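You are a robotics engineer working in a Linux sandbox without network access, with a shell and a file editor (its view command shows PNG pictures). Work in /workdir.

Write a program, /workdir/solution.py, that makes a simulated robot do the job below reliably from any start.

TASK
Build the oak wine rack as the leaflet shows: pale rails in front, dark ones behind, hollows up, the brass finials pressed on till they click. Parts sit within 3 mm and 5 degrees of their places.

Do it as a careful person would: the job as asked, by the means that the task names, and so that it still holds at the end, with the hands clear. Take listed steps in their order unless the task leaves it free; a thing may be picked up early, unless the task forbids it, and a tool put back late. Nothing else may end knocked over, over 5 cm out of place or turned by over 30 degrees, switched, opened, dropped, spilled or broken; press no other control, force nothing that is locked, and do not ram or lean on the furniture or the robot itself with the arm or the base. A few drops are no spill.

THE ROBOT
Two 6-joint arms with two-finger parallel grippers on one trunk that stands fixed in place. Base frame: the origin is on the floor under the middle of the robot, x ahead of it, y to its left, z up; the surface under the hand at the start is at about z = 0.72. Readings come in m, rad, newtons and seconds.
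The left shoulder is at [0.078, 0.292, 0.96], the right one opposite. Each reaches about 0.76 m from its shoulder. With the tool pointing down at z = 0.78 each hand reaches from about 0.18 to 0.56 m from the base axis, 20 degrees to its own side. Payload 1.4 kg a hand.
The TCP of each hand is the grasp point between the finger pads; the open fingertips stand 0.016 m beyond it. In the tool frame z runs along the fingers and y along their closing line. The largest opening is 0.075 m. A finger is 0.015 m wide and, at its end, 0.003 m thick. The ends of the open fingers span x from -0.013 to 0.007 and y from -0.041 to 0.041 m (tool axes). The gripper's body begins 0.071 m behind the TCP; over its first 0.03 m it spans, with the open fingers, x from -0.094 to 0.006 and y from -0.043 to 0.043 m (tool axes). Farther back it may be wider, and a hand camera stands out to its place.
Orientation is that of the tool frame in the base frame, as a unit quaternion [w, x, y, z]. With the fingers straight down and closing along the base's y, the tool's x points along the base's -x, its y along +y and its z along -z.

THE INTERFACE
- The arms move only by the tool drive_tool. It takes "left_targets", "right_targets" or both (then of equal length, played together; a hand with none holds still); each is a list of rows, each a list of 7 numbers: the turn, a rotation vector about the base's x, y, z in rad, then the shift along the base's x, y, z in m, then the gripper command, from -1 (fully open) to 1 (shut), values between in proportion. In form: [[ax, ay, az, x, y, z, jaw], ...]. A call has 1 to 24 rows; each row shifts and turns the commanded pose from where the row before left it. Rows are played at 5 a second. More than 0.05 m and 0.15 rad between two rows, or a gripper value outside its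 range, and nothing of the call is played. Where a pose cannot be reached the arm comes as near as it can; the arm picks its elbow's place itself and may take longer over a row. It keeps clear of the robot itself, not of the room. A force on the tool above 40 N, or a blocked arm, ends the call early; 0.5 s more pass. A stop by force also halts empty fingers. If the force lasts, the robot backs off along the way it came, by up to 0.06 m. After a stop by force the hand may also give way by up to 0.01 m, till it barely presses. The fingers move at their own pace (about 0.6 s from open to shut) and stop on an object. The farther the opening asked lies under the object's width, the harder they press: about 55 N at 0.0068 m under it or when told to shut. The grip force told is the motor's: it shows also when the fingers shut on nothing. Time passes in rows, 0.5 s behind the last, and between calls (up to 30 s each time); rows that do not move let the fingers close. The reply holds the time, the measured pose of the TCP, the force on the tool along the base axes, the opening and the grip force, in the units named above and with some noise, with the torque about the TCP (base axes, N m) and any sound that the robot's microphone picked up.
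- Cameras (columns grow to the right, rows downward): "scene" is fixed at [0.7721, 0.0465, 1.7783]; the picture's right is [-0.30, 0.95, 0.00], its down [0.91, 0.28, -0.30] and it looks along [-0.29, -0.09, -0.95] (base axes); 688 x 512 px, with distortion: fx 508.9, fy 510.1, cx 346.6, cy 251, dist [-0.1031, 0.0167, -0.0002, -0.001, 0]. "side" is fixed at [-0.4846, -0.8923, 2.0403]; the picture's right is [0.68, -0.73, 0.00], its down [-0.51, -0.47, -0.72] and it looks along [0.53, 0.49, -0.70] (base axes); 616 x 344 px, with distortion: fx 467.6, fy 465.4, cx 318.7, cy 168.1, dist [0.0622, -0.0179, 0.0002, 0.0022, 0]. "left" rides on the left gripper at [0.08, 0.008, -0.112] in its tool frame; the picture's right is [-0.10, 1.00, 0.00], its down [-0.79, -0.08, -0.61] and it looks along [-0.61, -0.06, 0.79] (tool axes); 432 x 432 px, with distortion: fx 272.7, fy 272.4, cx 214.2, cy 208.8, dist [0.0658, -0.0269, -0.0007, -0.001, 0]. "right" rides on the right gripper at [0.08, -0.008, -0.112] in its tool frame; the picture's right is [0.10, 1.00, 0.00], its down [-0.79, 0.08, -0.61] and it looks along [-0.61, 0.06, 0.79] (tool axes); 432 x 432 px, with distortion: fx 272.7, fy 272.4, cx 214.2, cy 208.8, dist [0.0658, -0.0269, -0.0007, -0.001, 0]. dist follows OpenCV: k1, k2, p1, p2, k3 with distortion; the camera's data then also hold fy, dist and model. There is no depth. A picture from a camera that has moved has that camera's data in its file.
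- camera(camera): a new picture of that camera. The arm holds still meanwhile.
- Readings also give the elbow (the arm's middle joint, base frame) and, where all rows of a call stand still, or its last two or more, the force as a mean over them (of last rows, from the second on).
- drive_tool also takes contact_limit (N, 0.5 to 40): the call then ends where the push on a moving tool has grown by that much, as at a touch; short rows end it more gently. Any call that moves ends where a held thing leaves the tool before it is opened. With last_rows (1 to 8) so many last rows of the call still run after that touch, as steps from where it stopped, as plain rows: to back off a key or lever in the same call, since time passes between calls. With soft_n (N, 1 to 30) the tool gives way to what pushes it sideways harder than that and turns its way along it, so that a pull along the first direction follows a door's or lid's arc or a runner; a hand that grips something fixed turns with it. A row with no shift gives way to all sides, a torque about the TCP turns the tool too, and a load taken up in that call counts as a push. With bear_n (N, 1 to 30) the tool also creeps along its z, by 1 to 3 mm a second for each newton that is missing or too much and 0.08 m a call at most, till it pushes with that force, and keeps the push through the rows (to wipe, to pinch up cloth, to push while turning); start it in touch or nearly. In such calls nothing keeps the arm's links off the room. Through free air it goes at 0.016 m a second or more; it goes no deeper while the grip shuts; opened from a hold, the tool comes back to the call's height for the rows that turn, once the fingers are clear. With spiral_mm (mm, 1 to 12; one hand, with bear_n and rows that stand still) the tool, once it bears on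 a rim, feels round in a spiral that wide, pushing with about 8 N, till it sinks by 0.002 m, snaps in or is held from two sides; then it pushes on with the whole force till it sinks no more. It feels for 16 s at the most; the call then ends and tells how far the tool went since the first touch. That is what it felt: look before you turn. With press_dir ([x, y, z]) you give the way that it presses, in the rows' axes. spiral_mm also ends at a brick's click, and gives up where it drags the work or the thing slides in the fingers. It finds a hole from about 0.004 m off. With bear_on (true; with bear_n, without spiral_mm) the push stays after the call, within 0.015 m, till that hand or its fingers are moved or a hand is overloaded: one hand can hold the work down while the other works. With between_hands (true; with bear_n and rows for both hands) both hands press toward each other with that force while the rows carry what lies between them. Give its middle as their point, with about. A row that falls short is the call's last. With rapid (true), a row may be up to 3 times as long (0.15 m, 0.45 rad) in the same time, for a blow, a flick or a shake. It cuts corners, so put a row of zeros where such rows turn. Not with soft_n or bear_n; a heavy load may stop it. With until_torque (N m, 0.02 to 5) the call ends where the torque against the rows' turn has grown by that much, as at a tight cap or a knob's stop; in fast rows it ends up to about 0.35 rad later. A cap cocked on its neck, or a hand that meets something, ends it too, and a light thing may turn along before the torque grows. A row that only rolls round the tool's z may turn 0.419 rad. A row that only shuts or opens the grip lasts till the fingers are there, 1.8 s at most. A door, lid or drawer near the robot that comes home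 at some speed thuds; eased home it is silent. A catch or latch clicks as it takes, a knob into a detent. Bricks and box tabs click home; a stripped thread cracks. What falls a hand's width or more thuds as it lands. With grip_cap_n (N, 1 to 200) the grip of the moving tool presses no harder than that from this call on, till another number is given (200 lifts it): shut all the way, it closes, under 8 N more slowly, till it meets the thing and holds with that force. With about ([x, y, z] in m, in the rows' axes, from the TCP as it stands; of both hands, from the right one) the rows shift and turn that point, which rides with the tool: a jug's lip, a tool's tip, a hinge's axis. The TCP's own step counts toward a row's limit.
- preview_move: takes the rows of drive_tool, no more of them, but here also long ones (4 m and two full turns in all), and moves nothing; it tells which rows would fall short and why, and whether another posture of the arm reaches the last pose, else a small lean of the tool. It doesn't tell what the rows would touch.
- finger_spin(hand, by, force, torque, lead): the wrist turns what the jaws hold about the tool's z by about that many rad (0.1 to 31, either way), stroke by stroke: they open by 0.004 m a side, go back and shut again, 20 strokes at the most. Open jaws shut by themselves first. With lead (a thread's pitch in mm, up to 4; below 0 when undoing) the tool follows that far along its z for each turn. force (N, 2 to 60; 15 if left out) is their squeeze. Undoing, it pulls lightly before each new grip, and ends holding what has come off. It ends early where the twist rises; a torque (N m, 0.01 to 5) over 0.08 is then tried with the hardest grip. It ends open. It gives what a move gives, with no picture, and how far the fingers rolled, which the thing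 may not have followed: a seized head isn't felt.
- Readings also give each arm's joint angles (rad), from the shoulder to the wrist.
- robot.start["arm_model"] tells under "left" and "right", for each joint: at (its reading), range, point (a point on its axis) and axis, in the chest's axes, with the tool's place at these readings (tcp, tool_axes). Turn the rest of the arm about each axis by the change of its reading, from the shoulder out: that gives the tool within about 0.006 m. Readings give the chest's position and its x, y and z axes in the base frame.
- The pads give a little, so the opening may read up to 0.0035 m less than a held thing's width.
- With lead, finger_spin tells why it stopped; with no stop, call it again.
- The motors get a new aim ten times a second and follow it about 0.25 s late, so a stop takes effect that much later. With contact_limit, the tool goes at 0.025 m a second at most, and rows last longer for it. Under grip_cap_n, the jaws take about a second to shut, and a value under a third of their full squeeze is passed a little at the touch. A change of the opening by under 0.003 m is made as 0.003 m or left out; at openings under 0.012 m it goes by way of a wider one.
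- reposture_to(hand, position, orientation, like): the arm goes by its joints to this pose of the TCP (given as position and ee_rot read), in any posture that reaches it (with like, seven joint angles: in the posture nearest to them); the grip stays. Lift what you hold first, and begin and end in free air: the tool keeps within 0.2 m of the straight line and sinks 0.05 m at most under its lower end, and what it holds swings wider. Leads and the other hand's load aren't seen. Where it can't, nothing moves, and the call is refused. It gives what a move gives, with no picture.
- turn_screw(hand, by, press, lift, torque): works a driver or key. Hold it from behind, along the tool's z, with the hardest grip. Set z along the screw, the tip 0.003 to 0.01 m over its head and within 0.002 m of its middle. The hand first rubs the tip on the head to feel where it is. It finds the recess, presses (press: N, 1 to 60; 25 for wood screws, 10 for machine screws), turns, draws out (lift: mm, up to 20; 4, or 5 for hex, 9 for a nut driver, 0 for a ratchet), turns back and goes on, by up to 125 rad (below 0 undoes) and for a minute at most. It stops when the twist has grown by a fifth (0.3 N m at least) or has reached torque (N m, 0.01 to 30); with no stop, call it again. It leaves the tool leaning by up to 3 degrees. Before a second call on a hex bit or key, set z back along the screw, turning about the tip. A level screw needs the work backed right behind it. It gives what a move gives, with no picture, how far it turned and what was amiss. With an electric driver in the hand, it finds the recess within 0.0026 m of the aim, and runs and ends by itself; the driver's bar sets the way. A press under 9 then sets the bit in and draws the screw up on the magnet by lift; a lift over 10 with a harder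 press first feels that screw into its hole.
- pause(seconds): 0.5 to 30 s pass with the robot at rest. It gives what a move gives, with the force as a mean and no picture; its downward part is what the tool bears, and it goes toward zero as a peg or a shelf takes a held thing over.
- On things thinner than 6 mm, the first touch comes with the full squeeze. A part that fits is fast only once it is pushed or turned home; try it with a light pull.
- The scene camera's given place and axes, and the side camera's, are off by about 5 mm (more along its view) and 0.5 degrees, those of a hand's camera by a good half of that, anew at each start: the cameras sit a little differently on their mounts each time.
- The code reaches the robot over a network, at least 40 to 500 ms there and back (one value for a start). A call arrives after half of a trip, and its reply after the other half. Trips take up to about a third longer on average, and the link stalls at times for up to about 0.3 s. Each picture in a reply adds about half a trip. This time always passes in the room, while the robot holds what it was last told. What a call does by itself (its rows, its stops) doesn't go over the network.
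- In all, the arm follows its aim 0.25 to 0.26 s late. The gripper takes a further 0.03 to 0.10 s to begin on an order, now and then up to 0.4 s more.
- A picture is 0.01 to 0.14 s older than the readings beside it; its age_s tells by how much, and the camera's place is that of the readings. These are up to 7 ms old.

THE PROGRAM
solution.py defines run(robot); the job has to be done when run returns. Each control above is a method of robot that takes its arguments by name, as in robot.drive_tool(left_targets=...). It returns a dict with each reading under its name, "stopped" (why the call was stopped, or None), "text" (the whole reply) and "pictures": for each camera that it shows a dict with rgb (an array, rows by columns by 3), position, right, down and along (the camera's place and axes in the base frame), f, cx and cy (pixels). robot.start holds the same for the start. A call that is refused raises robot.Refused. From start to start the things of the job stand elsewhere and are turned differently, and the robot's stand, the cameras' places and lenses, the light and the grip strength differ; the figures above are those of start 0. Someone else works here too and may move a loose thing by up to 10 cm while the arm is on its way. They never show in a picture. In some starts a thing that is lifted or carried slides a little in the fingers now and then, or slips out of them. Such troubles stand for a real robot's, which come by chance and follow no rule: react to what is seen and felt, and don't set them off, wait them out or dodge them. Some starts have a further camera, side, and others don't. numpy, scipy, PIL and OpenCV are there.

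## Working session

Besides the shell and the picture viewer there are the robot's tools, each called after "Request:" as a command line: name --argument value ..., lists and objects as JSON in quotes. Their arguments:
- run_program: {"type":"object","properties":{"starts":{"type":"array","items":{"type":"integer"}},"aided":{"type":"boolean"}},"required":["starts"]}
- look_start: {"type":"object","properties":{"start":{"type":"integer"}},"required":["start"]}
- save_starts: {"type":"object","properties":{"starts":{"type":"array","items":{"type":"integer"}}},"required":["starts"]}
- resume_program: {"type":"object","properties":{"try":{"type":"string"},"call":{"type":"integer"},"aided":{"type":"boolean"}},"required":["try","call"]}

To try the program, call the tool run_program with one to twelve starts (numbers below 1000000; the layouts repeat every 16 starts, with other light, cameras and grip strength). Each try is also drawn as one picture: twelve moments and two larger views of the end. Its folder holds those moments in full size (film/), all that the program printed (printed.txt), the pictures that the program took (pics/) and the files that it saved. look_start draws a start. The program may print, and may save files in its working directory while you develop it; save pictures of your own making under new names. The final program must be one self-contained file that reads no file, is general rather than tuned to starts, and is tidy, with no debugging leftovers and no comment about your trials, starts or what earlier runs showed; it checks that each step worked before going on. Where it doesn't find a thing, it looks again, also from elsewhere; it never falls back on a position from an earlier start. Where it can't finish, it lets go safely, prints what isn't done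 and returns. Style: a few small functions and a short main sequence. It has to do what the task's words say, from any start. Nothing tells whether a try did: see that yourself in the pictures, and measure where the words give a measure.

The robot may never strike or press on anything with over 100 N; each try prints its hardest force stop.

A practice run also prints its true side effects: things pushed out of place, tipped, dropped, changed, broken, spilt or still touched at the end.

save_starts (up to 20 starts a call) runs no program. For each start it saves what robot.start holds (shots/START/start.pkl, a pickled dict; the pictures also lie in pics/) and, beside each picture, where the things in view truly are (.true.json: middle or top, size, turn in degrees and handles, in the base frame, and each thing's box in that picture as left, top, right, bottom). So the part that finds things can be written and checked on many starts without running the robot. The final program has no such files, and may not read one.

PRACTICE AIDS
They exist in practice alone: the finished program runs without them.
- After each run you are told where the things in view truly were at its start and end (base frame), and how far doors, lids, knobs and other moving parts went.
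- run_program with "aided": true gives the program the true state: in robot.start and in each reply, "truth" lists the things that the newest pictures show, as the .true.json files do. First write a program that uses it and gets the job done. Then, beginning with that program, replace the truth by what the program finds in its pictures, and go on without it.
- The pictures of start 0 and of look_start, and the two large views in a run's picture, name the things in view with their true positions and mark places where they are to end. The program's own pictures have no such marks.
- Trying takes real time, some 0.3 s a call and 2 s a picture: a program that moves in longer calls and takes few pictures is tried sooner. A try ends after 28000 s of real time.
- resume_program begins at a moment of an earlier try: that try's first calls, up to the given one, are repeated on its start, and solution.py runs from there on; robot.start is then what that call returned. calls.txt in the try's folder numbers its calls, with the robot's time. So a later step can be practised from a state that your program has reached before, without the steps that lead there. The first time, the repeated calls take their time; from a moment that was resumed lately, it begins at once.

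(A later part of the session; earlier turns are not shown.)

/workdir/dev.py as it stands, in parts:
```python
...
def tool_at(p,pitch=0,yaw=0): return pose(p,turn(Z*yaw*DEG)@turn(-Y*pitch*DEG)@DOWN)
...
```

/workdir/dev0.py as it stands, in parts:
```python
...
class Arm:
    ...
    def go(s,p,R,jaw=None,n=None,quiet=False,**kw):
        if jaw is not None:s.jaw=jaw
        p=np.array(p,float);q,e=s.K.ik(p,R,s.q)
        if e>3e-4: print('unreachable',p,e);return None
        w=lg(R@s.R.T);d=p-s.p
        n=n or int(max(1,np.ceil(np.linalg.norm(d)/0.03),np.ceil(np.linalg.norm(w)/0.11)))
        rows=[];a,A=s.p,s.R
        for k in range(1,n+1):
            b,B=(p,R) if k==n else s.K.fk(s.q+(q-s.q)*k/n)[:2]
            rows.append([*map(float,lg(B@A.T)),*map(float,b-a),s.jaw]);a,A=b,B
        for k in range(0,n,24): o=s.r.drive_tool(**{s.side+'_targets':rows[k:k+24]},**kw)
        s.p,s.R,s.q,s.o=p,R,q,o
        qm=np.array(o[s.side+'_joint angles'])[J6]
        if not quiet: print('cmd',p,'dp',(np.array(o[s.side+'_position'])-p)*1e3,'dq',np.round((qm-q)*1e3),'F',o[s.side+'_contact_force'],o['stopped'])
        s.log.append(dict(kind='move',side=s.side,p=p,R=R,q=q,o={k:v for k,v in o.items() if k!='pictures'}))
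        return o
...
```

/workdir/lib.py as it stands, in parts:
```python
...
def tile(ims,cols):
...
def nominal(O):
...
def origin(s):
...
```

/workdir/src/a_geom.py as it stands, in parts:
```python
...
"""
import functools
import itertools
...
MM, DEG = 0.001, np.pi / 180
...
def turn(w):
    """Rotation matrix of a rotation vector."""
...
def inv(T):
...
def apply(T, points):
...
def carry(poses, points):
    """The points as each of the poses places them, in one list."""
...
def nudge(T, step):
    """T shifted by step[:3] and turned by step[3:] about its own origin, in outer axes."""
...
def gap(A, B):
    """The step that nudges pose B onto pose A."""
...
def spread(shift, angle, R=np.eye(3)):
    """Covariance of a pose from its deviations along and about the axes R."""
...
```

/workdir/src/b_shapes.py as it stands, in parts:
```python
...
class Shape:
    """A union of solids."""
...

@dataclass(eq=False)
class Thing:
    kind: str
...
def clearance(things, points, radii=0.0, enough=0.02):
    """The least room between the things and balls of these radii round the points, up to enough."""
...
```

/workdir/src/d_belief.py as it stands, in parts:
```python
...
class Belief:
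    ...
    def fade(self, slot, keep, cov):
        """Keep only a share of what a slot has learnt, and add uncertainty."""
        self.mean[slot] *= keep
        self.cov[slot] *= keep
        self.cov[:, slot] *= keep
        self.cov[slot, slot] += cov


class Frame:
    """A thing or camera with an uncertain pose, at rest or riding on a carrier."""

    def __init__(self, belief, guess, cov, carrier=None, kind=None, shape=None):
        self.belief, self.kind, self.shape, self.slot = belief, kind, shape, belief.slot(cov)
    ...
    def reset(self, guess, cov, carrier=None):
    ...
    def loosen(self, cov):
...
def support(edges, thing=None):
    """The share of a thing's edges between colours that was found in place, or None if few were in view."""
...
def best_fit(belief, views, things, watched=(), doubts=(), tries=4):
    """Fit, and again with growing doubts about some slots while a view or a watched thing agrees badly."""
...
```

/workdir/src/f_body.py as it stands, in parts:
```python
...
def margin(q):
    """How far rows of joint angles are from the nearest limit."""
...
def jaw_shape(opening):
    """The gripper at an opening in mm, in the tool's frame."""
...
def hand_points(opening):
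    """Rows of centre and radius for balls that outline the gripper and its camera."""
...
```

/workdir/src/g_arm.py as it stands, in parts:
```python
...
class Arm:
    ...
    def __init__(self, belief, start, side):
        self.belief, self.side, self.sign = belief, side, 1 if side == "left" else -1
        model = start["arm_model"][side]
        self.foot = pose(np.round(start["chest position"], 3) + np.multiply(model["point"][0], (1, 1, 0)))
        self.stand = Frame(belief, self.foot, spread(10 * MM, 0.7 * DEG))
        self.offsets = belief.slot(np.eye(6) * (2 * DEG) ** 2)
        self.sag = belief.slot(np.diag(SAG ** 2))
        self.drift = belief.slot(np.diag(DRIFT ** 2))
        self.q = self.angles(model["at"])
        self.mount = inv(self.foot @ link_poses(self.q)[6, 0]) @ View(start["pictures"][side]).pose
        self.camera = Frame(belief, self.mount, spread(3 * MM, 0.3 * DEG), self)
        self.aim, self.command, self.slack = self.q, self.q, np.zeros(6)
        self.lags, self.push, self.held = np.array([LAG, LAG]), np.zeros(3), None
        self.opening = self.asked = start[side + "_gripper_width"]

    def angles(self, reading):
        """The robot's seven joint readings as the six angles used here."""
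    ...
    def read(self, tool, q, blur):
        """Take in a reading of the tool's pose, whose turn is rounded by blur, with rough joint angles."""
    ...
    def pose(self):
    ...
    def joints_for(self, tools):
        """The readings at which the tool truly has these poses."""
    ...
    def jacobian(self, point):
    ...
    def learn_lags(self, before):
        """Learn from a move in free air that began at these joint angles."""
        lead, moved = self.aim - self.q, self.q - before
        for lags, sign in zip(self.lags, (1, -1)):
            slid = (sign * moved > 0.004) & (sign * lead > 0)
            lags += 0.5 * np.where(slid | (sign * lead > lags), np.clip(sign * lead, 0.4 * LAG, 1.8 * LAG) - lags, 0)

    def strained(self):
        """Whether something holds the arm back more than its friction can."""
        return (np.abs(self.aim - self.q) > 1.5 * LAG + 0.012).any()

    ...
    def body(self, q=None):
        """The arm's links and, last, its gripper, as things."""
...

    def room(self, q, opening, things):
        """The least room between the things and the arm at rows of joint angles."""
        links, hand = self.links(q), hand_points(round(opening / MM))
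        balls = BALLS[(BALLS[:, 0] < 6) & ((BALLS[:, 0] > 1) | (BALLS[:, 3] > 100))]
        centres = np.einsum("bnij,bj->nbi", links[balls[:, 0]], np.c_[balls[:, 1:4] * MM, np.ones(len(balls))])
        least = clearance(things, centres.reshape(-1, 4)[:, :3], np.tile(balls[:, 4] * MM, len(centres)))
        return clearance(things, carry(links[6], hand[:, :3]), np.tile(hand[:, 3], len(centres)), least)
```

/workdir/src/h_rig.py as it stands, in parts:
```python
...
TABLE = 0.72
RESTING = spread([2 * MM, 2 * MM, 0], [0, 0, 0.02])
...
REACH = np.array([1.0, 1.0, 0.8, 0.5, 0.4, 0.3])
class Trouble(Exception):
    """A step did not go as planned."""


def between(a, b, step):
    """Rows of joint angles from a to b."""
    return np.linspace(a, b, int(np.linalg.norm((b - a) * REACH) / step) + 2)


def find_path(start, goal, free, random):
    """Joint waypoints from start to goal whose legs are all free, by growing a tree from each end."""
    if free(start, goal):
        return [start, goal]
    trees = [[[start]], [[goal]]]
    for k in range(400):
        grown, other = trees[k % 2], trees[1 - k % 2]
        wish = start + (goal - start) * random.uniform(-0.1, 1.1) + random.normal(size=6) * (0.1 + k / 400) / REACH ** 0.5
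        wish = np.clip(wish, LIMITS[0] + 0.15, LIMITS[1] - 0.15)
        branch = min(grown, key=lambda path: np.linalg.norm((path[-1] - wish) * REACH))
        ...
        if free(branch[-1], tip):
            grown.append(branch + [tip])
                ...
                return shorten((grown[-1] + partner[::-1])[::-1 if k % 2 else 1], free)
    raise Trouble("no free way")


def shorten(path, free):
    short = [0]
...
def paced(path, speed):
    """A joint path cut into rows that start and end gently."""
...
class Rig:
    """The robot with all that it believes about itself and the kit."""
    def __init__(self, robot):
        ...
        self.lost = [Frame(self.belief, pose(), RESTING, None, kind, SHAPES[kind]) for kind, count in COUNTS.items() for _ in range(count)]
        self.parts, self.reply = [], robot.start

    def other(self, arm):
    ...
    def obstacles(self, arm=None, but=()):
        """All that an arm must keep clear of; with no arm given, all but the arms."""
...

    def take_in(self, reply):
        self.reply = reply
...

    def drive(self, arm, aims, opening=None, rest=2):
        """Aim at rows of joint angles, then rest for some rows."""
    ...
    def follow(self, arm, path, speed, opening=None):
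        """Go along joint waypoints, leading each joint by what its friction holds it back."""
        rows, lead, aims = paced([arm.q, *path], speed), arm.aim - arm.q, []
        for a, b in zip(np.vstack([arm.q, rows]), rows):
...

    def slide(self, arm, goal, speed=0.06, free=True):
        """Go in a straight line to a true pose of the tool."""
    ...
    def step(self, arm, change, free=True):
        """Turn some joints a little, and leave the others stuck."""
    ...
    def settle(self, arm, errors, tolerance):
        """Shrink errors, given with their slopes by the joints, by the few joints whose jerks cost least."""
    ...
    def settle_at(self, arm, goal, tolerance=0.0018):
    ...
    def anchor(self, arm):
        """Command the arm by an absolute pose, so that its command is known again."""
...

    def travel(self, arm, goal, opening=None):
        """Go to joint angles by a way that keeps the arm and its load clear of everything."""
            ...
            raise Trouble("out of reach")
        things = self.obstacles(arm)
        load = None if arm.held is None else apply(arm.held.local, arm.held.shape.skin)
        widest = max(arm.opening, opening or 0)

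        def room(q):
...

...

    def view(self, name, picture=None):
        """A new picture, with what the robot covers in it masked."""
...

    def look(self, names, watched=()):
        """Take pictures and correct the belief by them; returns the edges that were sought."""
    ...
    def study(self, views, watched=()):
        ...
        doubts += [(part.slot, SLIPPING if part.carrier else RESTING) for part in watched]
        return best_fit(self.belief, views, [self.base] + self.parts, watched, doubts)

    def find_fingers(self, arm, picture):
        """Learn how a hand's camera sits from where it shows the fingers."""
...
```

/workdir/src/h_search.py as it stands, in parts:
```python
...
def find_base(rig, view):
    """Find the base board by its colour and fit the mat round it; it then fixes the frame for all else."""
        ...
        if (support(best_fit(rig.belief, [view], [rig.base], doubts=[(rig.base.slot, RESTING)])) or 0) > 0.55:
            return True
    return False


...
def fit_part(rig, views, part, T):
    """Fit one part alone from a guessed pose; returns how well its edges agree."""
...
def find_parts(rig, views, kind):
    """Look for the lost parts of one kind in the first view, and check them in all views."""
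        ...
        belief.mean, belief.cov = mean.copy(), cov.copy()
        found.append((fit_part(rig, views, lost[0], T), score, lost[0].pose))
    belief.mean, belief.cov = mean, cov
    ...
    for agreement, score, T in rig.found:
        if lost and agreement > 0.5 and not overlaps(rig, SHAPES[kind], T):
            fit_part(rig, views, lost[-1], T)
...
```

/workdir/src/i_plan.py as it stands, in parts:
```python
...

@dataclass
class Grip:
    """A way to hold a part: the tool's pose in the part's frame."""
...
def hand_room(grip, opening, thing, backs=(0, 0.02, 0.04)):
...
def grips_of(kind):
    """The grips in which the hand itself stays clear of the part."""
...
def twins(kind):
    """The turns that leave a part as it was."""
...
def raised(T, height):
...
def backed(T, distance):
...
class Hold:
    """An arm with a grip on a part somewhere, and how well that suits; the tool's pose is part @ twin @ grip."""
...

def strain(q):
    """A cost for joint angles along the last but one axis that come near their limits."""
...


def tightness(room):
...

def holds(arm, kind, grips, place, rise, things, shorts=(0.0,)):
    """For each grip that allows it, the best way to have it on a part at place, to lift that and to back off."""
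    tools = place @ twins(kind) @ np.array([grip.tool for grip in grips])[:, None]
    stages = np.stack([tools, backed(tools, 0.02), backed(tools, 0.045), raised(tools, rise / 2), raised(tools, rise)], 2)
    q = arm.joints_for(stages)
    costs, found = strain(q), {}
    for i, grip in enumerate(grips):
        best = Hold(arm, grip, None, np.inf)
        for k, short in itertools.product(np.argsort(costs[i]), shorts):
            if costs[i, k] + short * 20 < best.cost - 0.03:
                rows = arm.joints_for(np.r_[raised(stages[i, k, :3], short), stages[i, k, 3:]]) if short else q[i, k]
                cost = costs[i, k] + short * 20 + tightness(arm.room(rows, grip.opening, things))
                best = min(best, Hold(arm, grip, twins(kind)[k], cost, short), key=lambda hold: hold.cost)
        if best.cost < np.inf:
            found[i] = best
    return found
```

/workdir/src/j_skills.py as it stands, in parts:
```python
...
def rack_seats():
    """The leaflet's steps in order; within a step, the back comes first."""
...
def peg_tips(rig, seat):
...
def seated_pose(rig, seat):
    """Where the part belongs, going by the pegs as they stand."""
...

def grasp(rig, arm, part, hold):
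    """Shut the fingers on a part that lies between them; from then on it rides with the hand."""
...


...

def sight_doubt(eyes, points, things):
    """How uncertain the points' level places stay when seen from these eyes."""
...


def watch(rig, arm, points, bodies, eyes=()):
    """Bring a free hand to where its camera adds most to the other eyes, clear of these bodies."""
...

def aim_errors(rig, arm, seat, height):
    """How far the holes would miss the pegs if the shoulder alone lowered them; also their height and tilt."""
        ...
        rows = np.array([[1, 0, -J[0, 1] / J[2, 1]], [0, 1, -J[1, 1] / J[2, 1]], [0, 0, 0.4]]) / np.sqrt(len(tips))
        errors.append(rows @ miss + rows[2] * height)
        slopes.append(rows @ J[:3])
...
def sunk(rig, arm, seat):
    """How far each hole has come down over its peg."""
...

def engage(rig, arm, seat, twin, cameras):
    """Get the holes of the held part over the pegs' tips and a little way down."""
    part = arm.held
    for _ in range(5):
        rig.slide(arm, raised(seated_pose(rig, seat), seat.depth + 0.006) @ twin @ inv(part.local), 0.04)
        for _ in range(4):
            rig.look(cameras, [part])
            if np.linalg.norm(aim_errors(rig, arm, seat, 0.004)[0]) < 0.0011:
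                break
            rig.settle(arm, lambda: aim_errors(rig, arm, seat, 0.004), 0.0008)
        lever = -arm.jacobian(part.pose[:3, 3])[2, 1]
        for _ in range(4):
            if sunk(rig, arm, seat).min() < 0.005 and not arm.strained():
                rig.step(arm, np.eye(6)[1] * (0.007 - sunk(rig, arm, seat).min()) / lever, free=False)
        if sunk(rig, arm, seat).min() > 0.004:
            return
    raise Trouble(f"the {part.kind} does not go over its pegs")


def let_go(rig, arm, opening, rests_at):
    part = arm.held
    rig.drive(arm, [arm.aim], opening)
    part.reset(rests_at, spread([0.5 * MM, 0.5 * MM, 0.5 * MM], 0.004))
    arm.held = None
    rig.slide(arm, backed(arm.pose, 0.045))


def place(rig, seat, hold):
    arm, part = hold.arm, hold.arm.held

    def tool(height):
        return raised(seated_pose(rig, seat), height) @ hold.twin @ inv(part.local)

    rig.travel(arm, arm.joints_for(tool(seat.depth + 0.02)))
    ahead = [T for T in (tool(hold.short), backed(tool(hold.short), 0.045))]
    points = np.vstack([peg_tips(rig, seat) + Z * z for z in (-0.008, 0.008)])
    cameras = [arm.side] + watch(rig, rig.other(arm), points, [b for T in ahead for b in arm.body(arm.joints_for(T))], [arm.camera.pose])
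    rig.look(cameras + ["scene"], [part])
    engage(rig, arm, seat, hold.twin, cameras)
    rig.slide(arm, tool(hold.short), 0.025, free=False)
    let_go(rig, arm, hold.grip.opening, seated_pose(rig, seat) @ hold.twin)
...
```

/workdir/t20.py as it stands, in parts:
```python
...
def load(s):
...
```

```bash
cd /workdir && python - <<'E'
import re
def sub(p,*pairs):
    s=open(p).read()
    for a,b in pairs:
        assert s.count(a)==1,(p,a,s.count(a))
        s=s.replace(a,b)
    open(p,'w').write(s)
sub('src/g_arm.py',
('np.clip(sign * lead, 0.4 * LAG, 1.8 * LAG)','np.clip(sign * lead, 0.3 * LAG, 2.2 * LAG)'),
('> 1.5 * LAG + 0.012).any()','> 2.5 * LAG + 0.02).any()'),
('spread(10 * MM, 0.7 * DEG)','spread(13 * MM, 0.8 * DEG)'),
('''    def room(self, q, opening, things):
        """The least room between the things and the arm at rows of joint angles."""
        links, hand = self.links(q), hand_points(round(opening / MM))
        balls = BALLS[(BALLS[:, 0] < 6) & ((BALLS[:, 0] > 1) | (BALLS[:, 3] > 100))]
        centres = np.einsum("bnij,bj->nbi", links[balls[:, 0]], np.c_[balls[:, 1:4] * MM, np.ones(len(balls))])
        least = clearance(things, centres.reshape(-1, 4)[:, :3], np.tile(balls[:, 4] * MM, len(centres)))
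        return clearance(things, carry(links[6], hand[:, :3]), np.tile(hand[:, 3], len(centres)), least)
''','''    def room(self, q, opening, things, load=None, spare=0.0):
        """The least room between the things and the arm with its load at rows of joint angles, less a spare for each."""
        links, hand, spare = self.links(q), hand_points(round(opening / MM)), np.ones((len(np.atleast_2d(q)), 1)) * spare
        if load:
            hand = np.vstack([hand, np.pad(apply(load.local, load.shape.skin), ((0, 0), (0, 1)))])
        balls = BALLS[(BALLS[:, 0] < 6) & ((BALLS[:, 0] > 1) | (BALLS[:, 3] > 100))]
        centres = np.einsum("bnij,bj->nbi", links[balls[:, 0]], np.c_[balls[:, 1:4] * MM, np.ones(len(balls))])
        least = clearance(things, centres.reshape(-1, 4)[:, :3], (balls[:, 4] * MM + spare).ravel())
        return clearance(things, carry(links[6], hand[:, :3]), (hand[:, 3] + spare).ravel(), least)
'''))
s=open('src/h_rig.py').read()
old=s[s.index('        things = self.obstacles(arm)\n        load ='):s.index('    def view(self')]
sub('src/h_rig.py',(old,'''        things, widest, ends = self.obstacles(arm) + list(beside), max(arm.opening, opening or 0), np.array([arm.q, goal])
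        rooms = np.array([arm.room(end, widest, things, arm.held) for end in ends]) - 0.002

        def free(growth, a, b):
            rows = between(a, b, 0.03)
            spare = (rooms + growth * np.linalg.norm((rows[:, None] - ends) * REACH, axis=2)).min(1, keepdims=True)
            return arm.room(rows, widest, things, arm.held, np.minimum(spare, 0.015 + growth / 8)) > 0

        paths = (find_path(arm.q, goal, functools.partial(free, growth), self.random) for growth in (0.1, 0.03, 0))
        path = next(filter(None, paths), None)
        if path is None:
            raise Trouble("no free way")
        arm.lags = (arm.lags + LAG) / 2
        self.follow(arm, path[1:], 0.18, opening)

'''),
('def travel(self, arm, goal, opening=None):','def travel(self, arm, goal, opening=None, beside=()):'),
('''    raise Trouble("no free way")


def shorten''','''    return None


def shorten'''),
('lead, aims = paced([arm.q, *path], speed), arm.aim - arm.q, []','lead, aims = paced([arm.q, *path], speed), np.clip(arm.aim - arm.q, -2.5 * LAG, 2.5 * LAG), []'),
('''    def take_in(self''','''    def lose(self, part):
        self.parts.remove(part)
        self.lost.append(part)
        part.reset(pose(), RESTING)

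    def take_in(self'''),
)
sub('src/d_belief.py',('''        self.cov[slot, slot] += cov

''','''        self.cov[slot, slot] += cov

    def fix(self, slot):
        """Take a slot as exact from now on, and all else relative to it."""
        self.cov = self.cov - self.cov[:, slot] @ np.linalg.pinv(self.cov[slot, slot], 1e-9) @ self.cov[slot]

'''))
sub('src/h_search.py',('''> 0.55:
            return True''','''> 0.55:
            rig.belief.fix(rig.base.slot)
            return True'''),
('''found.append((fit_part(rig, views, lost[0], T), score, lost[0].pose))''','''found.append((fit_part(rig, views, lost[0], T) + 0.06 * (T[2, 2] > 0.9), score, lost[0].pose))'''),
('agreement > 0.5 and','agreement > 0.6 and score > 0.13 and'))

s=open('src/i_plan.py').read()
s=s.replace('''@dataclass
class Grip:''','''@dataclass(eq=False)
class Grip:''')
s=s[:s.index('def holds(')]+'''def holds(arm, kind, grips, place, rise, things, shorts=(0.0,)):
    """For each grip that allows it, the best way to have it on a part at place, to lift that and to back off."""
    if not grips:
        return []
    tools = place @ twins(kind) @ np.array([grip.tool for grip in grips])[:, None]
    stages = np.stack([tools, backed(tools, 0.02), backed(tools, 0.045), raised(tools, rise / 2), raised(tools, rise)], 2)
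    q = arm.joints_for(stages)
    costs, found = strain(q), []
    for i, grip in enumerate(grips):
        best = Hold(arm, grip, None, np.inf)
        for k, short in itertools.product(np.argsort(costs[i]), shorts):
            if costs[i, k] + short * 20 < best.cost - 0.03:
                rows = arm.joints_for(np.r_[raised(stages[i, k, :3], short), stages[i, k, 3:]]) if short else q[i, k]
                cost = costs[i, k] + short * 20 + tightness(arm.room(rows, grip.opening, things))
                best = min(best, Hold(arm, grip, twins(kind)[k], cost, short), key=cost_of)
        found += [best] * bool(best.cost < np.inf)
    return sorted(found, key=cost_of)


@dataclass
class Meeting:
    """Where the giver brings a part, as joint angles, and how the other hand takes it there."""
    q: np.ndarray
    take: Hold
    cost: float


@functools.lru_cache(None)
def middle_poses():
    """Many tool poses in front of the robot."""
    random = np.random.default_rng(0)
    poses = np.tile(np.eye(4), (24000, 1, 1))
    poses[:, :3, :3] = Rotation.from_quat(random.normal(size=(len(poses), 4))).as_matrix()
    poses[:, :3, 3] = random.uniform([0.22, -0.25, TABLE + 0.08], [0.55, 0.25, TABLE + 0.42], (len(poses), 3))
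    return poses


def hands_apart(grip, other, kind):
    """Whether one hand can take a part by a grip while the other holds it."""
    jaws = Thing("jaws", jaw_shape(round(other.opening / MM)), other.tool, 0.02)
    return hand_room(grip, grip.opening, jaws) > 0.012


def find_meeting(rig, giver, grip, kind, offers, things):
    """The best way to pass a part from this grip to one of the other arm's holds, or None."""
    taker, tools = rig.other(giver), middle_poses()
    tools = tools[margin(giver.joints_for(tools)) > 0.15]
    giving, places = giver.joints_for(np.stack([tools, backed(tools, 0.045)], 1)), tools @ inv(grip.tool)
    ease = strain(giving) + 2 * (places[:, 2, 3] - TABLE) + 0.5 * (1 - np.abs(places[:, 2, 2]))
    options = []
    for offer, twin in itertools.product([offer for offer in offers if offer.arm is taker][:8], twins(kind)):
        take = Hold(taker, offer.grip, twin, offer.cost + offer.grip.cost)
        if hands_apart(Grip(take.tool, offer.grip.width), grip, kind):
            taking = taker.joints_for(np.stack([places @ take.tool, backed(places @ take.tool, 0.045)], 1))
            costs = take.cost + ease + strain(taking)
            options += [(costs[k], k, taking[k], take) for k in np.argsort(costs)[:60] if costs[k] < np.inf]
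    for cost, k, taking, take in sorted(options, key=lambda option: option[0]):
        if (clearance(things, apply(places[k], SHAPES[kind].skin), 0.02) > 0.01
                and taker.room(taking, take.grip.opening, things + giver.body(giving[k, 0])) > 0.015
                and giver.room(giving[k], grip.opening, things + taker.body(taking[0])) > 0.015):
            return Meeting(giving[k, 0], take, cost + 1)
    return None
'''
s=s.replace('''def strain(q):''','''def cost_of(option):
    return option.cost


def strain(q):''').replace('def hands_apart(grip, other, kind)','def hands_apart(grip, other)').replace('grip.width), grip, kind)','grip.width), grip)')
open('src/i_plan.py','w').write(s)
E
python - <<'E'
import sys;sys.path.insert(0,'/workdir')
from dev import *
class R: pass
r=R();r.start=pickle.load(open('/workdir/shots/0/start.pkl','rb'));rig=Rig(r)
for a in rig.arms: print(a.joints_for(tool_at([0.3,0.4*a.sign,1.02],20,-50*a.sign)),a.q,a.foot[:3,3])
print(r.start.keys())
E
cat t10.py | head -40
```

```text
[ 0.45 -0.07  0.15  1.41 -0.34  1.31] [-0.43  0.08  0.1   1.37 -0.01 -0.43] [0.06 0.3  0.96]
[-0.45 -0.07  0.15  1.41  0.34 -1.31] [ 0.56  0.31 -0.14  1.39  0.01  0.56] [ 0.06 -0.3   0.96]
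dict_keys(['stopped', 'text', 'clock', 'left_position', 'left_ee_rot', 'left_contact_force', 'left_ft_torque', 'left_gripper_width', 'left_grasp_force', 'left_joint angles', 'left_elbow', 'right_position', 'right_ee_rot', 'right_contact_force', 'right_ft_torque', 'right_gripper_width', 'right_grasp_force', 'right_joint angles', 'right_elbow', 'chest position', 'chest axes', 'pictures', 'arm_model'])
exec(open('lib.py').read())
class Fake: pass
def make(s):
    r=Fake();r.start=pickle.load(open(f'shots/{s}/start.pkl','rb'));rig=Rig(r);O=origin(s);B=rig.belief
    rig.base=Frame(B,pose(O),spread(0,0),None,'base',BASE);rig.parts=[Frame(B,T,spread([2*MM,2*MM,.2*MM],[.002,.002,.02]),None,k,SHAPES[k]) for k,T in nominal(O)]
    rig.fixtures+=[Thing('',Shape([box((-260,600),(-900,900),(-60,-18),'table'),box((195,400),(-900,900),(-18,600),'table')]),pose(O))]
    return rig,O
def seats(O):
    L=[]
    for k in range(3):
        L+=[('dark rail',pose(O+np.array([80,0,28+92*k])*MM,turn(Z*np.pi/2)),42),('pale rail',pose(O+np.array([-80,0,28+92*k])*MM,turn(Z*np.pi/2)),42)]
        if k<2:L+=[('post',pose(O+np.array([x,y,74+92*k])*MM),18) for x,y in PEGS]
    L+=[('tie',pose(O+np.array([0,y,228])*MM),18) for y in(110,-110)]
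    L+=[('finial',pose(O+np.array([x,y,247])*MM),10) for x,y in PEGS]
    return L
def desc(h):
    T=h.grip.tool;return '%s p%s z%s y%s c%.2f s%d'%(h.arm.side[0],(T[:3,3]*1e3).round().astype(int),T[:3,2].round(1),T[:3,1].round(1),h.cost,h.short*1e3)
if __name__=='__main__':
  print({k:len(grips_of(k)) for k in SHAPES})
  for s in map(int,sys.argv[1:]):
    rig,O=make(s);loose=list(rig.parts);print(s,O)
    for kind,goal,depth in seats(O):
        t0=time.time();G=grips_of(kind);best=[];pl=[]
        for arm in rig.arms:
            P=holds(arm,kind,G,goal,depth*MM+0.015,rig.obstacles(),(0,.01,.02,.03) if 'rail' in kind else (0,));pl+=P.values()
            idx=[i for i in P if G[i].pickable]
            for part in [p for p in loose if p.kind==kind]:
                if idx:
                    for j,h in holds(arm,kind,[G[i] for i in idx],part.pose,0.04,rig.obstacles(but=[part])).items():
                        best.append((h.cost+P[idx[j]].cost+h.grip.cost+(0.5 if (part.pose[1,3]-O[1])*(goal[1,3]-O[1])<-1e-3 else 0),part,h,P[idx[j]]))
        if best:
            c,part,h,p=min(best,key=lambda b:b[0]);print(' ',kind,((goal[:3,3]-O)*1e3).astype(int),'%.2f'%c,((part.pose[:3,3]-O)*1e3).astype(int)[:2],desc(p),'%.1fs'%(time.time()-t0))
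        else:
            part=[p for p in loose if p.kind==kind][0];print(' ',kind,((goal[:3,3]-O)*1e3).astype(int),'NO DIRECT',[desc(h) for h in sorted(pl,key=lambda h:h.cost+h.grip.cost)[:1]],'%.1fs'%(time.time()-t0))
        part.reset(goal,spread(0,0));loose.remove(part)
```

```bash
cd /workdir && python - <<'E'
s=open('src/j_skills.py').read()
a=s.index('def grasp(');b=s.index('def sight_doubt(')
s=s[:a]+'''def seen(rig, cameras, part):
    """Look at a part; returns whether it is about where it was thought to be."""
    return (support(rig.look(cameras, [part]), part) or 0) > 0.4


def grasp(rig, part, hold):
    """Shut the fingers on a part that lies between them; from then on it rides with the hand."""
    arm, grip = hold.arm, hold.grip
    rig.drive(arm, [arm.aim], grip.width + 0.002, rest=0)
    rig.drive(arm, [arm.aim], 0.0)
    if abs(arm.opening + 0.001 - grip.width) > 0.004:
        raise Trouble(f"the {part.kind} is not between the fingers")
    off = gap(inv(arm.pose) @ part.pose @ hold.twin, inv(grip.tool))
    local = nudge(inv(grip.tool), off * [1, 0, 1, not grip.pickable, 1, not grip.pickable])
    part.reset(local, spread([0.8 * MM, 0.4 * MM, 0.8 * MM], (np.array([0.6, 1, 0.6]) if grip.pickable else 1.5) * DEG), arm)
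    arm.held, arm.grip = part, grip


def close_in(rig, part, hold, cameras):
    """Bring the open fingers round a part, looking at it on the way."""
    arm = hold.arm
    for back in (0.018, 0.0):
        if not seen(rig, cameras, part):
            raise Missing(part)
        rig.slide(arm, backed(part.pose @ hold.tool, back))
    if rig.settle_at(arm, part.pose @ hold.tool) > 0.005:
        raise Trouble(f"the hand does not get round the {part.kind}")


def pick(rig, part, hold):
    arm = hold.arm
    part.loosen(RESTING / 10)
    rig.travel(arm, arm.joints_for(backed(part.pose @ hold.tool, 0.045)), hold.grip.opening)
    close_in(rig, part, hold, [arm.side])
    grasp(rig, part, hold)
    rig.slide(arm, raised(arm.pose, 0.04))
    rig.look([arm.side], [part])


def hand_over(rig, giver, meeting):
    part, hold, taker = giver.held, meeting.take, meeting.take.arm
    rig.travel(giver, meeting.q)
    rig.travel(taker, taker.joints_for(backed(part.pose @ hold.tool, 0.045)), hold.grip.opening)
    close_in(rig, part, hold, [taker.side, giver.side])
    grasp(rig, part, hold)
    giver.held = None
    rig.drive(giver, [giver.aim], giver.grip.opening + 0.008)
    rig.slide(giver, backed(giver.pose, 0.045))
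    rig.look([taker.side, giver.side], [part])


'''+s[b:]
a=s.index('def engage(');
s=s[:a]+'''def engage(rig, arm, seat, twin, cameras):
    """Get the holes of the held part over the pegs' tips and a little way down."""
    part = arm.held
    for attempt in range(5):
        aside = np.r_[rig.random.normal(size=2), 0] * 0.4 * MM * (attempt > 1)
        errors = functools.partial(aim_errors, rig, arm, seat, Z * 0.004 + aside)
        rig.slide(arm, raised(seated_pose(rig, seat), seat.depth + 0.006) @ twin @ inv(part.local), 0.04)
        for _ in range(4):
            rig.look(cameras, [part])
            before = arm.aim
            if np.linalg.norm(errors()[0]) > 0.0011:
                rig.settle(arm, errors, 0.0008)
            if arm.aim is before:
                break
        lever = -arm.jacobian(part.pose[:3, 3])[2, 1]
        for longest in (0.02, 0.004, 0.004, 0.004):
            if sunk(rig, arm, seat).min() < 0.005:
                rig.step(arm, np.eye(6)[1] * min(0.007 - sunk(rig, arm, seat).min(), longest) / lever, free=False)
        if sunk(rig, arm, seat).min() > 0.004:
            return
    raise Trouble(f"the {part.kind} does not go over its pegs")


def let_go(rig, arm, rests_at):
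    part, arm.held = arm.held, None
    rig.drive(arm, [arm.aim], arm.grip.opening)
    part.reset(rests_at, spread(0.5 * MM, 0.004))
    rig.slide(arm, backed(arm.pose, 0.045))


def place(rig, seat, hold):
    """Fit the held part over its pegs while the other hand watches."""
    arm, part = hold.arm, hold.arm.held

    def tool(height):
        return raised(seated_pose(rig, seat), height) @ hold.twin @ inv(part.local)

    rig.travel(arm, arm.joints_for(tool(seat.depth + 0.02)))
    ahead = [thing for T in (tool(hold.short), backed(tool(hold.short), 0.045)) for thing in arm.body(arm.joints_for(T))]
    points = np.vstack([peg_tips(rig, seat) + Z * z for z in (-0.008, 0.008)])
    cameras = [arm.side] + watch(rig, rig.other(arm), points, ahead, [arm.camera.pose])
    rig.look(cameras + ["scene"] * (len(seat.pegs) > 1), [part])
    engage(rig, arm, seat, hold.twin, cameras)
    rig.slide(arm, tool(hold.short), 0.025, free=False)
    seat.part = part
    let_go(rig, arm, seated_pose(rig, seat) @ hold.twin)
    if not seen(rig, cameras, part):
        raise Missing(part)
'''
s=s.replace('''def aim_errors(rig, arm, seat, height):''','''def aim_errors(rig, arm, seat, offset):''').replace('errors.append(rows @ miss + rows[2] * height)','errors.append(rows @ (miss + offset * [1, 1, 0]) + rows[2] * offset[2])')
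open('src/j_skills.py','w').write(s)
s=open('src/h_rig.py').read()
s=s.replace('''    """A step did not go as planned."""

''','''    """A step did not go as planned."""


class Missing(Trouble):
    def __init__(self, part):
        super().__init__(f"the {part.kind} is not seen where it should be")
        self.part = part

''')
open('src/h_rig.py','w').write(s)
s=open('src/g_arm.py').read()
s=s.replace('self.lags, self.push, self.held = np.array([LAG, LAG]), np.zeros(3), None','self.lags, self.push, self.held, self.grip = np.array([LAG, LAG]), np.zeros(3), None, None')
open('src/g_arm.py','w').write(s)
E
cat > src/k_job.py <<'E'
# ---------------------------------------------------------------- the job

PARKED = np.array([0.45, -0.07, 0.15, 1.41, -0.34, 1.31])
SURROUNDINGS = Shape([box((-260, 600), (-900, 900), (-60, -18), "table"), box((195, 400), (-900, 900), (-18, 600), "table")])
UNSEEN = Shape([box((-260, 200), (-450, 450), (-60, 120), "table")])


def park(rig, arm):
    goal = PARKED * [arm.sign, 1, 1, 1, arm.sign, arm.sign]
    if np.abs(goal - arm.q).max() > 0.1:
        rig.travel(arm, goal, None if arm.held else 0.075)


def loose(rig, kind=None):
    fitted = [seat.part for seat in rig.seats]
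    return [part for part in rig.parts if part not in fitted and not part.carrier and kind in (None, part.kind)]


def take_stock(rig, name):
    """Take a picture, forget the loose parts that it contradicts, and look in it for all that are lost."""
    view = rig.view(name)
    edges = rig.study([view])
    if (support(edges) or 0) < 0.55:
        return False
    for part in loose(rig):
        if support(edges, part) is not None and support(edges, part) < 0.3:
            rig.lose(part)
    for kind in COUNTS:
        find_parts(rig, [view], kind)
    return True


def survey(rig, arm, spot):
    """Look with a hand's camera at a place on the mat, keeping above all that may stand there."""
    points = apply(rig.base.pose, np.add(spot, [(0.06, 0, 0), (-0.06, 0, 0), (0, 0.06, 0), (0, -0.06, 0)]))
    park(rig, rig.other(arm))
    return bool(watch(rig, arm, points, [Thing("unseen", UNSEEN, rig.base.pose)])) and take_stock(rig, arm.side)


def get_bearings(rig):
    """Find the kit, and learn how the arms' readings differ from the truth."""
    rig.fixtures.append(Thing("unseen", UNSEEN, pose([0.5, 0, TABLE + 0.018])))
    for arm in rig.arms:
        rig.find_fingers(arm, rig.robot.start["pictures"][arm.side])
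        rig.anchor(arm)
    for arm in sorted(rig.arms, key=lambda arm: -arm.sign * arm.pose[1, 3]):
        park(rig, arm)
    if not any(find_base(rig, rig.view(name)) for name in ("scene", "left", "right", "scene")):
        raise Trouble("the base board is not in sight")
    rig.fixtures[-1] = Thing("surroundings", SURROUNDINGS, rig.base.pose)
    take_stock(rig, "scene")
    for arm in rig.arms:
        looks = [take_stock(rig, arm.side)] + [survey(rig, arm, (x, y * arm.sign, 0)) for x, y in ((0, 0), (-0.12, 0.28), (0.03, 0.28))]
        if sum(looks) < 2:
            raise Trouble(f"the {arm.side} camera does not agree with the others")


def search(rig, kind):
    """Look for lost parts from above and then from near by, till one of this kind is known."""
    for arm in rig.arms:
        park(rig, arm)
    take_stock(rig, "scene")
    for y, x in itertools.product((0.28, -0.28, 0.08, -0.08, 0.42, -0.42), (-0.13, 0.07)):
        if not any(part.kind == kind for part in rig.lost) or loose(rig, kind):
            return
        survey(rig, rig.arms[y < 0], (x, y, 0))


def seat_holds(rig, seat, arm, grips):
    shorts = (0, 0.01, 0.02, 0.03) if seat.depth > 0.04 else (0,)
    return holds(arm, seat.kind, grips, seated_pose(rig, seat), seat.depth + 0.02, rig.obstacles(), shorts)


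def choose_pick(rig, seat, offers):
    """The part and the hold on it that lead most easily to one of the holds at the seat."""
    grips, side = [grip for grip in grips_of(seat.kind) if grip.pickable], apply(inv(rig.base.pose), peg_tips(rig, seat))[:, 1].mean()
    picks = []
    for part, arm in itertools.product(loose(rig, seat.kind), rig.arms):
        crossing = apply(inv(rig.base.pose), part.pose[:3, 3])[1] * side < -0.001
        picks += [(hold.cost + hold.grip.cost + 0.5 * crossing, part, hold)
                  for hold in holds(arm, seat.kind, grips, part.pose, 0.04, rig.obstacles(but=[part]))]
    picks.sort(key=lambda pick: pick[0])
    plans = [(cost + offer.cost, part, hold) for cost, part, hold in picks for offer in offers if (offer.arm, offer.grip) == (hold.arm, hold.grip)]
    if min((plan[0] for plan in plans), default=9) > 2:
        passable = ((cost + meeting.cost, part, hold) for cost, part, hold in picks[:60]
                    if (meeting := find_meeting(rig, hold.arm, hold.grip, seat.kind, offers, rig.obstacles(but=[part]))))
        plans += itertools.islice(passable, 4)
    if not plans:
        raise Trouble(f"no {seat.kind} can be brought to its place")
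    return min(plans, key=lambda plan: plan[0])[1:]


def deliver(rig, seat, arm, offers):
    """Bring the held part to its seat, by way of the other hand where that is easier."""
    for passes in range(3):
        grip = Grip(inv(arm.held.local), arm.grip.width, 0, arm.grip.pickable)
        own = seat_holds(rig, seat, arm, [grip])
        park(rig, rig.other(arm))
        meeting = None if own and own[0].cost < 1.5 else find_meeting(rig, arm, grip, seat.kind, offers, rig.obstacles())
        if own and not (meeting and meeting.cost < own[0].cost and not passes):
            return place(rig, seat, own[0])
        if not meeting:
            break
        hand_over(rig, arm, meeting)
        arm = rig.other(arm)
    put_down(rig, arm)


def put_down(rig, arm):
    """Lay the held part on a free place on the mat."""
    part, things = arm.held, rig.obstacles()
    grip, places = Grip(inv(part.local), arm.grip.width, 0, arm.grip.pickable), []
    for x, y, yaw, tilt in itertools.product(np.arange(-0.18, 0.11, 0.04), np.arange(0.18, 0.35, 0.02) * arm.sign, (0, 90), RESTS[part.kind]):
        T = pose(R=turn(Z * yaw * DEG) @ turn(X * tilt * DEG))
        T = rig.base.pose @ pose([x, y, -apply(T, part.shape.bounds)[:, 2].min()]) @ T
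        ends = apply(inv(rig.base.pose) @ T, part.shape.bounds)[:, 0]
        if -0.21 < ends.min() and ends.max() < 0.12 and clearance(things, apply(raised(T, 0.02), part.shape.skin)) > 0.015:
            places += [(hold.cost + tilt / 45, T, hold) for hold in holds(arm, part.kind, [grip], T, 0.04, things, (0, 0.01, 0.02, 0.03))]
    if not places:
        raise Trouble(f"there is no room to put the {part.kind} down")
    _, T, hold = min(places, key=lambda place: place[0])
    rig.travel(arm, arm.joints_for(raised(T, 0.04) @ hold.tool))
    rig.look([arm.side], [part])
    rig.slide(arm, raised(T, hold.short - 0.001) @ hold.twin @ inv(part.local), 0.04, free=False)
    let_go(rig, arm, T @ hold.twin)
    part.loosen(RESTING)


def work_on(rig, seat):
    """Fetch a part for the seat, unless a hand holds one, and fit it."""
    offers = sorted((hold for arm in rig.arms for hold in seat_holds(rig, seat, arm, grips_of(seat.kind))),
                    key=lambda hold: hold.cost + hold.grip.cost)
    if not any(arm.held for arm in rig.arms):
        if not loose(rig, seat.kind):
            search(rig, seat.kind)
        part, hold = choose_pick(rig, seat, offers)
        park(rig, rig.other(hold.arm))
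        pick(rig, part, hold)
    deliver(rig, seat, next(arm for arm in rig.arms if arm.held), offers)


def recover(rig, seat, trouble):
    """Get the hands clear and find out how things lie now."""
    for arm in rig.arms:
        if arm.held and arm.opening < arm.grip.width - 0.008:
            rig.lose(arm.held)
            arm.held = None
    if isinstance(trouble, Missing) and not trouble.part.carrier:
        rig.lose(trouble.part)
        seat.part = None
    for arm in rig.arms:
        if arm.room(arm.q, arm.opening, rig.obstacles(arm), arm.held) < 0.01:
            if not arm.held:
                rig.drive(arm, [arm.aim], max(arm.opening, 0.044))
            with contextlib.suppress(Trouble):
                rig.slide(arm, raised(arm.pose, seat.depth + 0.01) if arm.held else backed(arm.pose, 0.04), free=False)
    search(rig, seat.kind)


def fill(rig, seat):
    for _ in range(8):
        try:
            work_on(rig, seat)
        except Trouble as trouble:
            print(f"{seat.kind}, tier {seat.tier + 1}: {trouble}")
            recover(rig, seat, trouble)
        if seat.part:
            return
    raise Trouble(f"the {seat.kind} could not be fitted")
E
sed -i 's/^import functools/import contextlib\nimport functools/' src/a_geom.py
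python - <<'E'
p='/workdir/src/h_rig.py';s=open(p).read()
s=s.replace('self.parts, self.reply = [], robot.start','self.parts, self.seats, self.reply = [], rack_seats(), robot.start')
s=s.replace('return best_fit(self.belief, views, [self.base] + self.parts, watched, doubts)','return best_fit(self.belief, views, [self.base] + self.parts, watched, doubts, 4 if watched else 8)')
open(p,'w').write(s)
E
cat > dry.py <<'E'
# dry run of the planner with a perfect fake robot
import os;os.environ['OMP_NUM_THREADS']='1'
import lib
from lib import *
class Fake: pass
def desc(h):
    T=h.grip.tool;return '%s p%s z%s y%s c%.2f s%d'%(h.arm.side[0],(T[:3,3]*1e3).round().astype(int),T[:3,2].round(1),T[:3,1].round(1),h.cost,h.short*1e3)
def fdrive(self,arm,aims,opening=None,rest=2):
    if opening is not None: arm.opening=max(opening,arm.grip.width if arm.held else 0)
Rig.drive=fdrive
def ffollow(self,arm,path,speed,opening=None):
    arm.q=arm.aim=np.array(path[-1]);fdrive(self,arm,None,opening);INFO.append(len(path)) if speed>0.1 and len(path)>1 else 0
Rig.follow=ffollow
Rig.look=lambda *a,**k:None
lib.seen=lambda *a:True
def fgrasp(rig,part,hold):
    part.reset(inv(hold.grip.tool),spread(0,0),hold.arm);hold.arm.held,hold.arm.grip=part,hold.grip;hold.arm.opening=hold.grip.width
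    INFO.append('G '+desc(hold))
lib.grasp=fgrasp
lib.engage=lambda rig,arm,seat,twin,cams:(rig.slide(arm,raised(seated_pose(rig,seat),seat.depth+0.006)@twin@inv(arm.held.local)),INFO.append('cams%d'%len(cams)))
Rig.settle_at=lambda *a:0
_place=lib.place
def fplace(rig,seat,hold): INFO.append('P c%.2f s%d'%(hold.cost,hold.short*1e3));return _place(rig,seat,hold)
lib.place=fplace
def make(s,lying=None):
    r=Fake();r.start=pickle.load(open(f'shots/{s}/start.pkl','rb'));rig=Rig(r);O=origin(s)
    rig.base.reset(pose(O),spread(0,0))
    for k,T in nominal(O):
        p=next(p for p in rig.lost if p.kind==k);rig.lost.remove(p);rig.parts.append(p)
        if k=='finial' and lying is not None and lying: T=pose(T[:3,3]-Z*0.004,turn(Z*lying.pop())@turn(X*np.pi/2))
        p.reset(T,spread(0,0))
    rig.fixtures.append(Thing('s',SURROUNDINGS,pose(O)));return rig,O
if __name__=='__main__':
  for s in map(int,sys.argv[2:]):
    rig,O=make(s,list(np.random.default_rng(s).uniform(0,6.28,4)) if 'l' in sys.argv[1] else None);print('==',s,O);INFO=[]
    for a in rig.arms: park(rig,a)
    for i,seat in enumerate(rig.seats):
        INFO=[];t0=time.time()
        try:
            if 'f' in sys.argv[1] and seat.kind!='finial' or 'd' in sys.argv[1] and seat.kind!='dark rail': raise KeyError
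            work_on(rig,seat)
        except Trouble as t: INFO.append('TROUBLE '+str(t))
        except KeyError: INFO=None
        if not seat.part:
            held=[a.held for a in rig.arms if a.held];p=held[0] if held else loose(rig,seat.kind)[0];p.reset(seated_pose(rig,seat),spread(0,0));seat.part=p
            for a in rig.arms: a.held=None;a.q=a.aim=PARKED*[a.sign,1,1,1,a.sign,a.sign]
        if INFO is not None and ('v' in sys.argv[1] or 'TROUBLE' in str(INFO) or 'cams1' in INFO or str(INFO).count('G ')>1): print(i,seat.kind,seat.pegs,*INFO,'%.0fs'%(time.time()-t0),flush=True)
E
(python dry.py v 0 > v/dry0.txt 2>&1 &) ; timeout 550 python dry.py v 2; cat v/dry0.txt
```

```text
== 2 [0.57 0.01 0.74]
0 dark rail [0, 1] 2 G l p[90  0  9] z[-0.7  0.  -0.7] y[-0. -1. -0.] c0.49 s0 3 G r p[ 0 -4  4] z[-0.3  0.7 -0.7] y[0.  0.7 0.7] c1.12 s0 2 P c1.02 s30 2 cams2 5s
1 pale rail [2, 3] G l p[0 0 9] z[-0.3  0.  -1. ] y[-0. -1. -0.] c0.47 s0 P c0.26 s10 2 cams2 2s
2 post [0] 2 G l p[0 0 8] z[-0.7  0.  -0.7] y[-0. -1. -0.] c0.01 s0 P c0.00 s0 3 cams2 8s
3 post [1] 2 2 G r p[0 0 8] z[-0.7  0.  -0.7] y[-0. -1. -0.] c0.01 s0 P c0.01 s0 3 cams2 4s
4 post [2] 2 2 G l p[ 0  0 22] z[-0.3  0.  -1. ] y[-0. -1. -0.] c0.01 s0 P c0.01 s0 2 cams2 3s
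5 post [3] 2 2 G r p[ 0  0 22] z[ 0.3  0.  -1. ] y[0. 1. 0.] c0.00 s0 P c0.01 s0 2 cams2 3s
6 dark rail [0, 1] 2 G r p[90  0  9] z[-0.7  0.  -0.7] y[-0. -1. -0.] c0.34 s0 2 G l p[ 0 -4  4] z[ 0.3  0.7 -0.7] y[-0.  -0.7 -0.7] c0.42 s0 2 P c0.32 s0 3 cams2 7s
7 pale rail [2, 3] 3 G l p[0 0 9] z[ 0.5  0.  -0.9] y[0. 1. 0.] c0.47 s0 P c0.08 s0 3 cams2 3s
8 post [0] 3 G l p[0 0 8] z[-0.7  0.  -0.7] y[-0. -1. -0.] c0.01 s0 P c0.00 s0 2 cams2 2s
9 post [1] 2 2 G r p[0 0 8] z[-0.7  0.  -0.7] y[-0. -1. -0.] c0.01 s0 P c0.01 s0 2 cams2 1s
10 post [2] 2 3 G l p[ 0  0 22] z[-0.5  0.  -0.9] y[-0. -1. -0.] c0.01 s0 P c0.01 s0 2 cams2 2s
11 post [3] 2 2 G r p[ 0  0 22] z[ 0.5  0.  -0.9] y[0. 1. 0.] c0.01 s0 P c0.01 s0 2 cams2 1s
12 dark rail [0, 1] 2 G r p[0 0 9] z[ 0.5  0.  -0.9] y[0. 1. 0.] c0.47 s0 3 3 G l p[90  6  0] z[-0.9 -0.5  0. ] y[0. 0. 1.] c1.72 s0 P c1.17 s30 3 cams2 3s
13 pale rail [2, 3] G l p[90  0  9] z[-0.7  0.  -0.7] y[-0. -1. -0.] c0.33 s0 P c0.55 s0 4 cams2 3s
14 tie [0, 2] 3 G l p[0 0 8] z[ 0.7  0.  -0.7] y[0. 1. 0.] c0.57 s0 P c0.03 s0 3 cams2 3s
15 tie [1, 3] 2 3 G r p[ 0  0 -8] z[0.7 0.  0.7] y[-0. -1. -0.] c0.56 s0 P c0.03 s0 5 cams2 3s
16 finial [0] 2 2 G l p[0 0 4] z[-0.9  0.  -0.5] y[-0. -1. -0.] c0.39 s0 P c0.07 s0 3 2 cams2 3s
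17 finial [1] 2 3 G r p[0 0 4] z[-0.9  0.  -0.5] y[-0. -1. -0.] c0.38 s0 P c0.06 s0 3 2 cams2 3s
18 finial [2] 2 3 G r p[0 0 4] z[-0.9  0.  -0.5] y[-0. -1. -0.] c0.33 s0 P c0.08 s0 2 cams2 2s
19 finial [3] 2 3 G l p[0 0 4] z[-0.9  0.  -0.5] y[-0. -1. -0.] c0.33 s0 P c0.08 s0 2 cams2 2s
== 0 [ 0.47 -0.09  0.74]
0 dark rail [0, 1] G r p[0 0 9] z[-0.5  0.  -0.9] y[-0. -1. -0.] c0.46 s0 P c0.28 s10 4 cams2 3s
1 pale rail [2, 3] 2 G l p[0 0 9] z[-0.3  0.  -1. ] y[-0. -1. -0.] c0.48 s0 P c0.24 s10 4 cams2 2s
2 post [0] 2 G r p[0 0 8] z[ 0.7  0.  -0.7] y[0. 1. 0.] c0.00 s0 P c0.00 s0 2 cams2 5s
3 post [1] 3 G r p[ 0  0 22] z[-0.3  0.  -1. ] y[-0. -1. -0.] c0.00 s0 P c0.00 s0 3 cams2 9s
4 post [2] 3 G r p[ 0  0 22] z[-0.9  0.  -0.5] y[-0. -1. -0.] c0.00 s0 P c0.00 s0 3 cams2 6s
5 post [3] 3 G r p[ 0  0 22] z[-0.3  0.  -1. ] y[-0. -1. -0.] c0.00 s0 P c0.00 s0 2 cams2 6s
6 dark rail [0, 1] 2 G r p[90  0  9] z[-0.7  0.  -0.7] y[-0. -1. -0.] c0.63 s0 P c0.77 s0 4 cams2 7s
7 pale rail [2, 3] G l p[0 0 9] z[ 0.5  0.  -0.9] y[0. 1. 0.] c0.48 s0 P c0.05 s0 2 cams2 1s
8 post [0] 3 G l p[0 0 8] z[-0.7  0.  -0.7] y[-0. -1. -0.] c0.01 s0 P c0.00 s0 3 cams2 3s
9 post [1] 2 2 G r p[ 0  0 22] z[-0.5  0.  -0.9] y[-0. -1. -0.] c0.01 s0 P c0.00 s0 3 cams2 2s
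10 post [2] 3 G l p[ 0  0 22] z[-0.3  0.  -1. ] y[-0. -1. -0.] c0.00 s0 P c0.01 s0 3 cams2 2s
11 post [3] 2 2 G r p[ 0  0 22] z[-0.3  0.  -1. ] y[-0. -1. -0.] c0.01 s0 P c0.00 s0 2 cams2 1s
12 dark rail [0, 1] 3 G r p[0 0 9] z[-0.5  0.  -0.9] y[-0. -1. -0.] c0.46 s0 4 2 G l p[90  0  9] z[-1.   0.  -0.3] y[-0. -1. -0.] c0.57 s0 3 P c0.12 s0 3 cams2 8s
13 pale rail [2, 3] 2 G r p[0 0 9] z[ 0.5  0.  -0.9] y[0. 1. 0.] c0.51 s0 P c0.15 s0 2 cams2 2s
14 tie [0, 2] 2 G l p[0 0 8] z[-0.7  0.  -0.7] y[-0. -1. -0.] c0.53 s0 P c0.05 s0 4 cams2 4s
```

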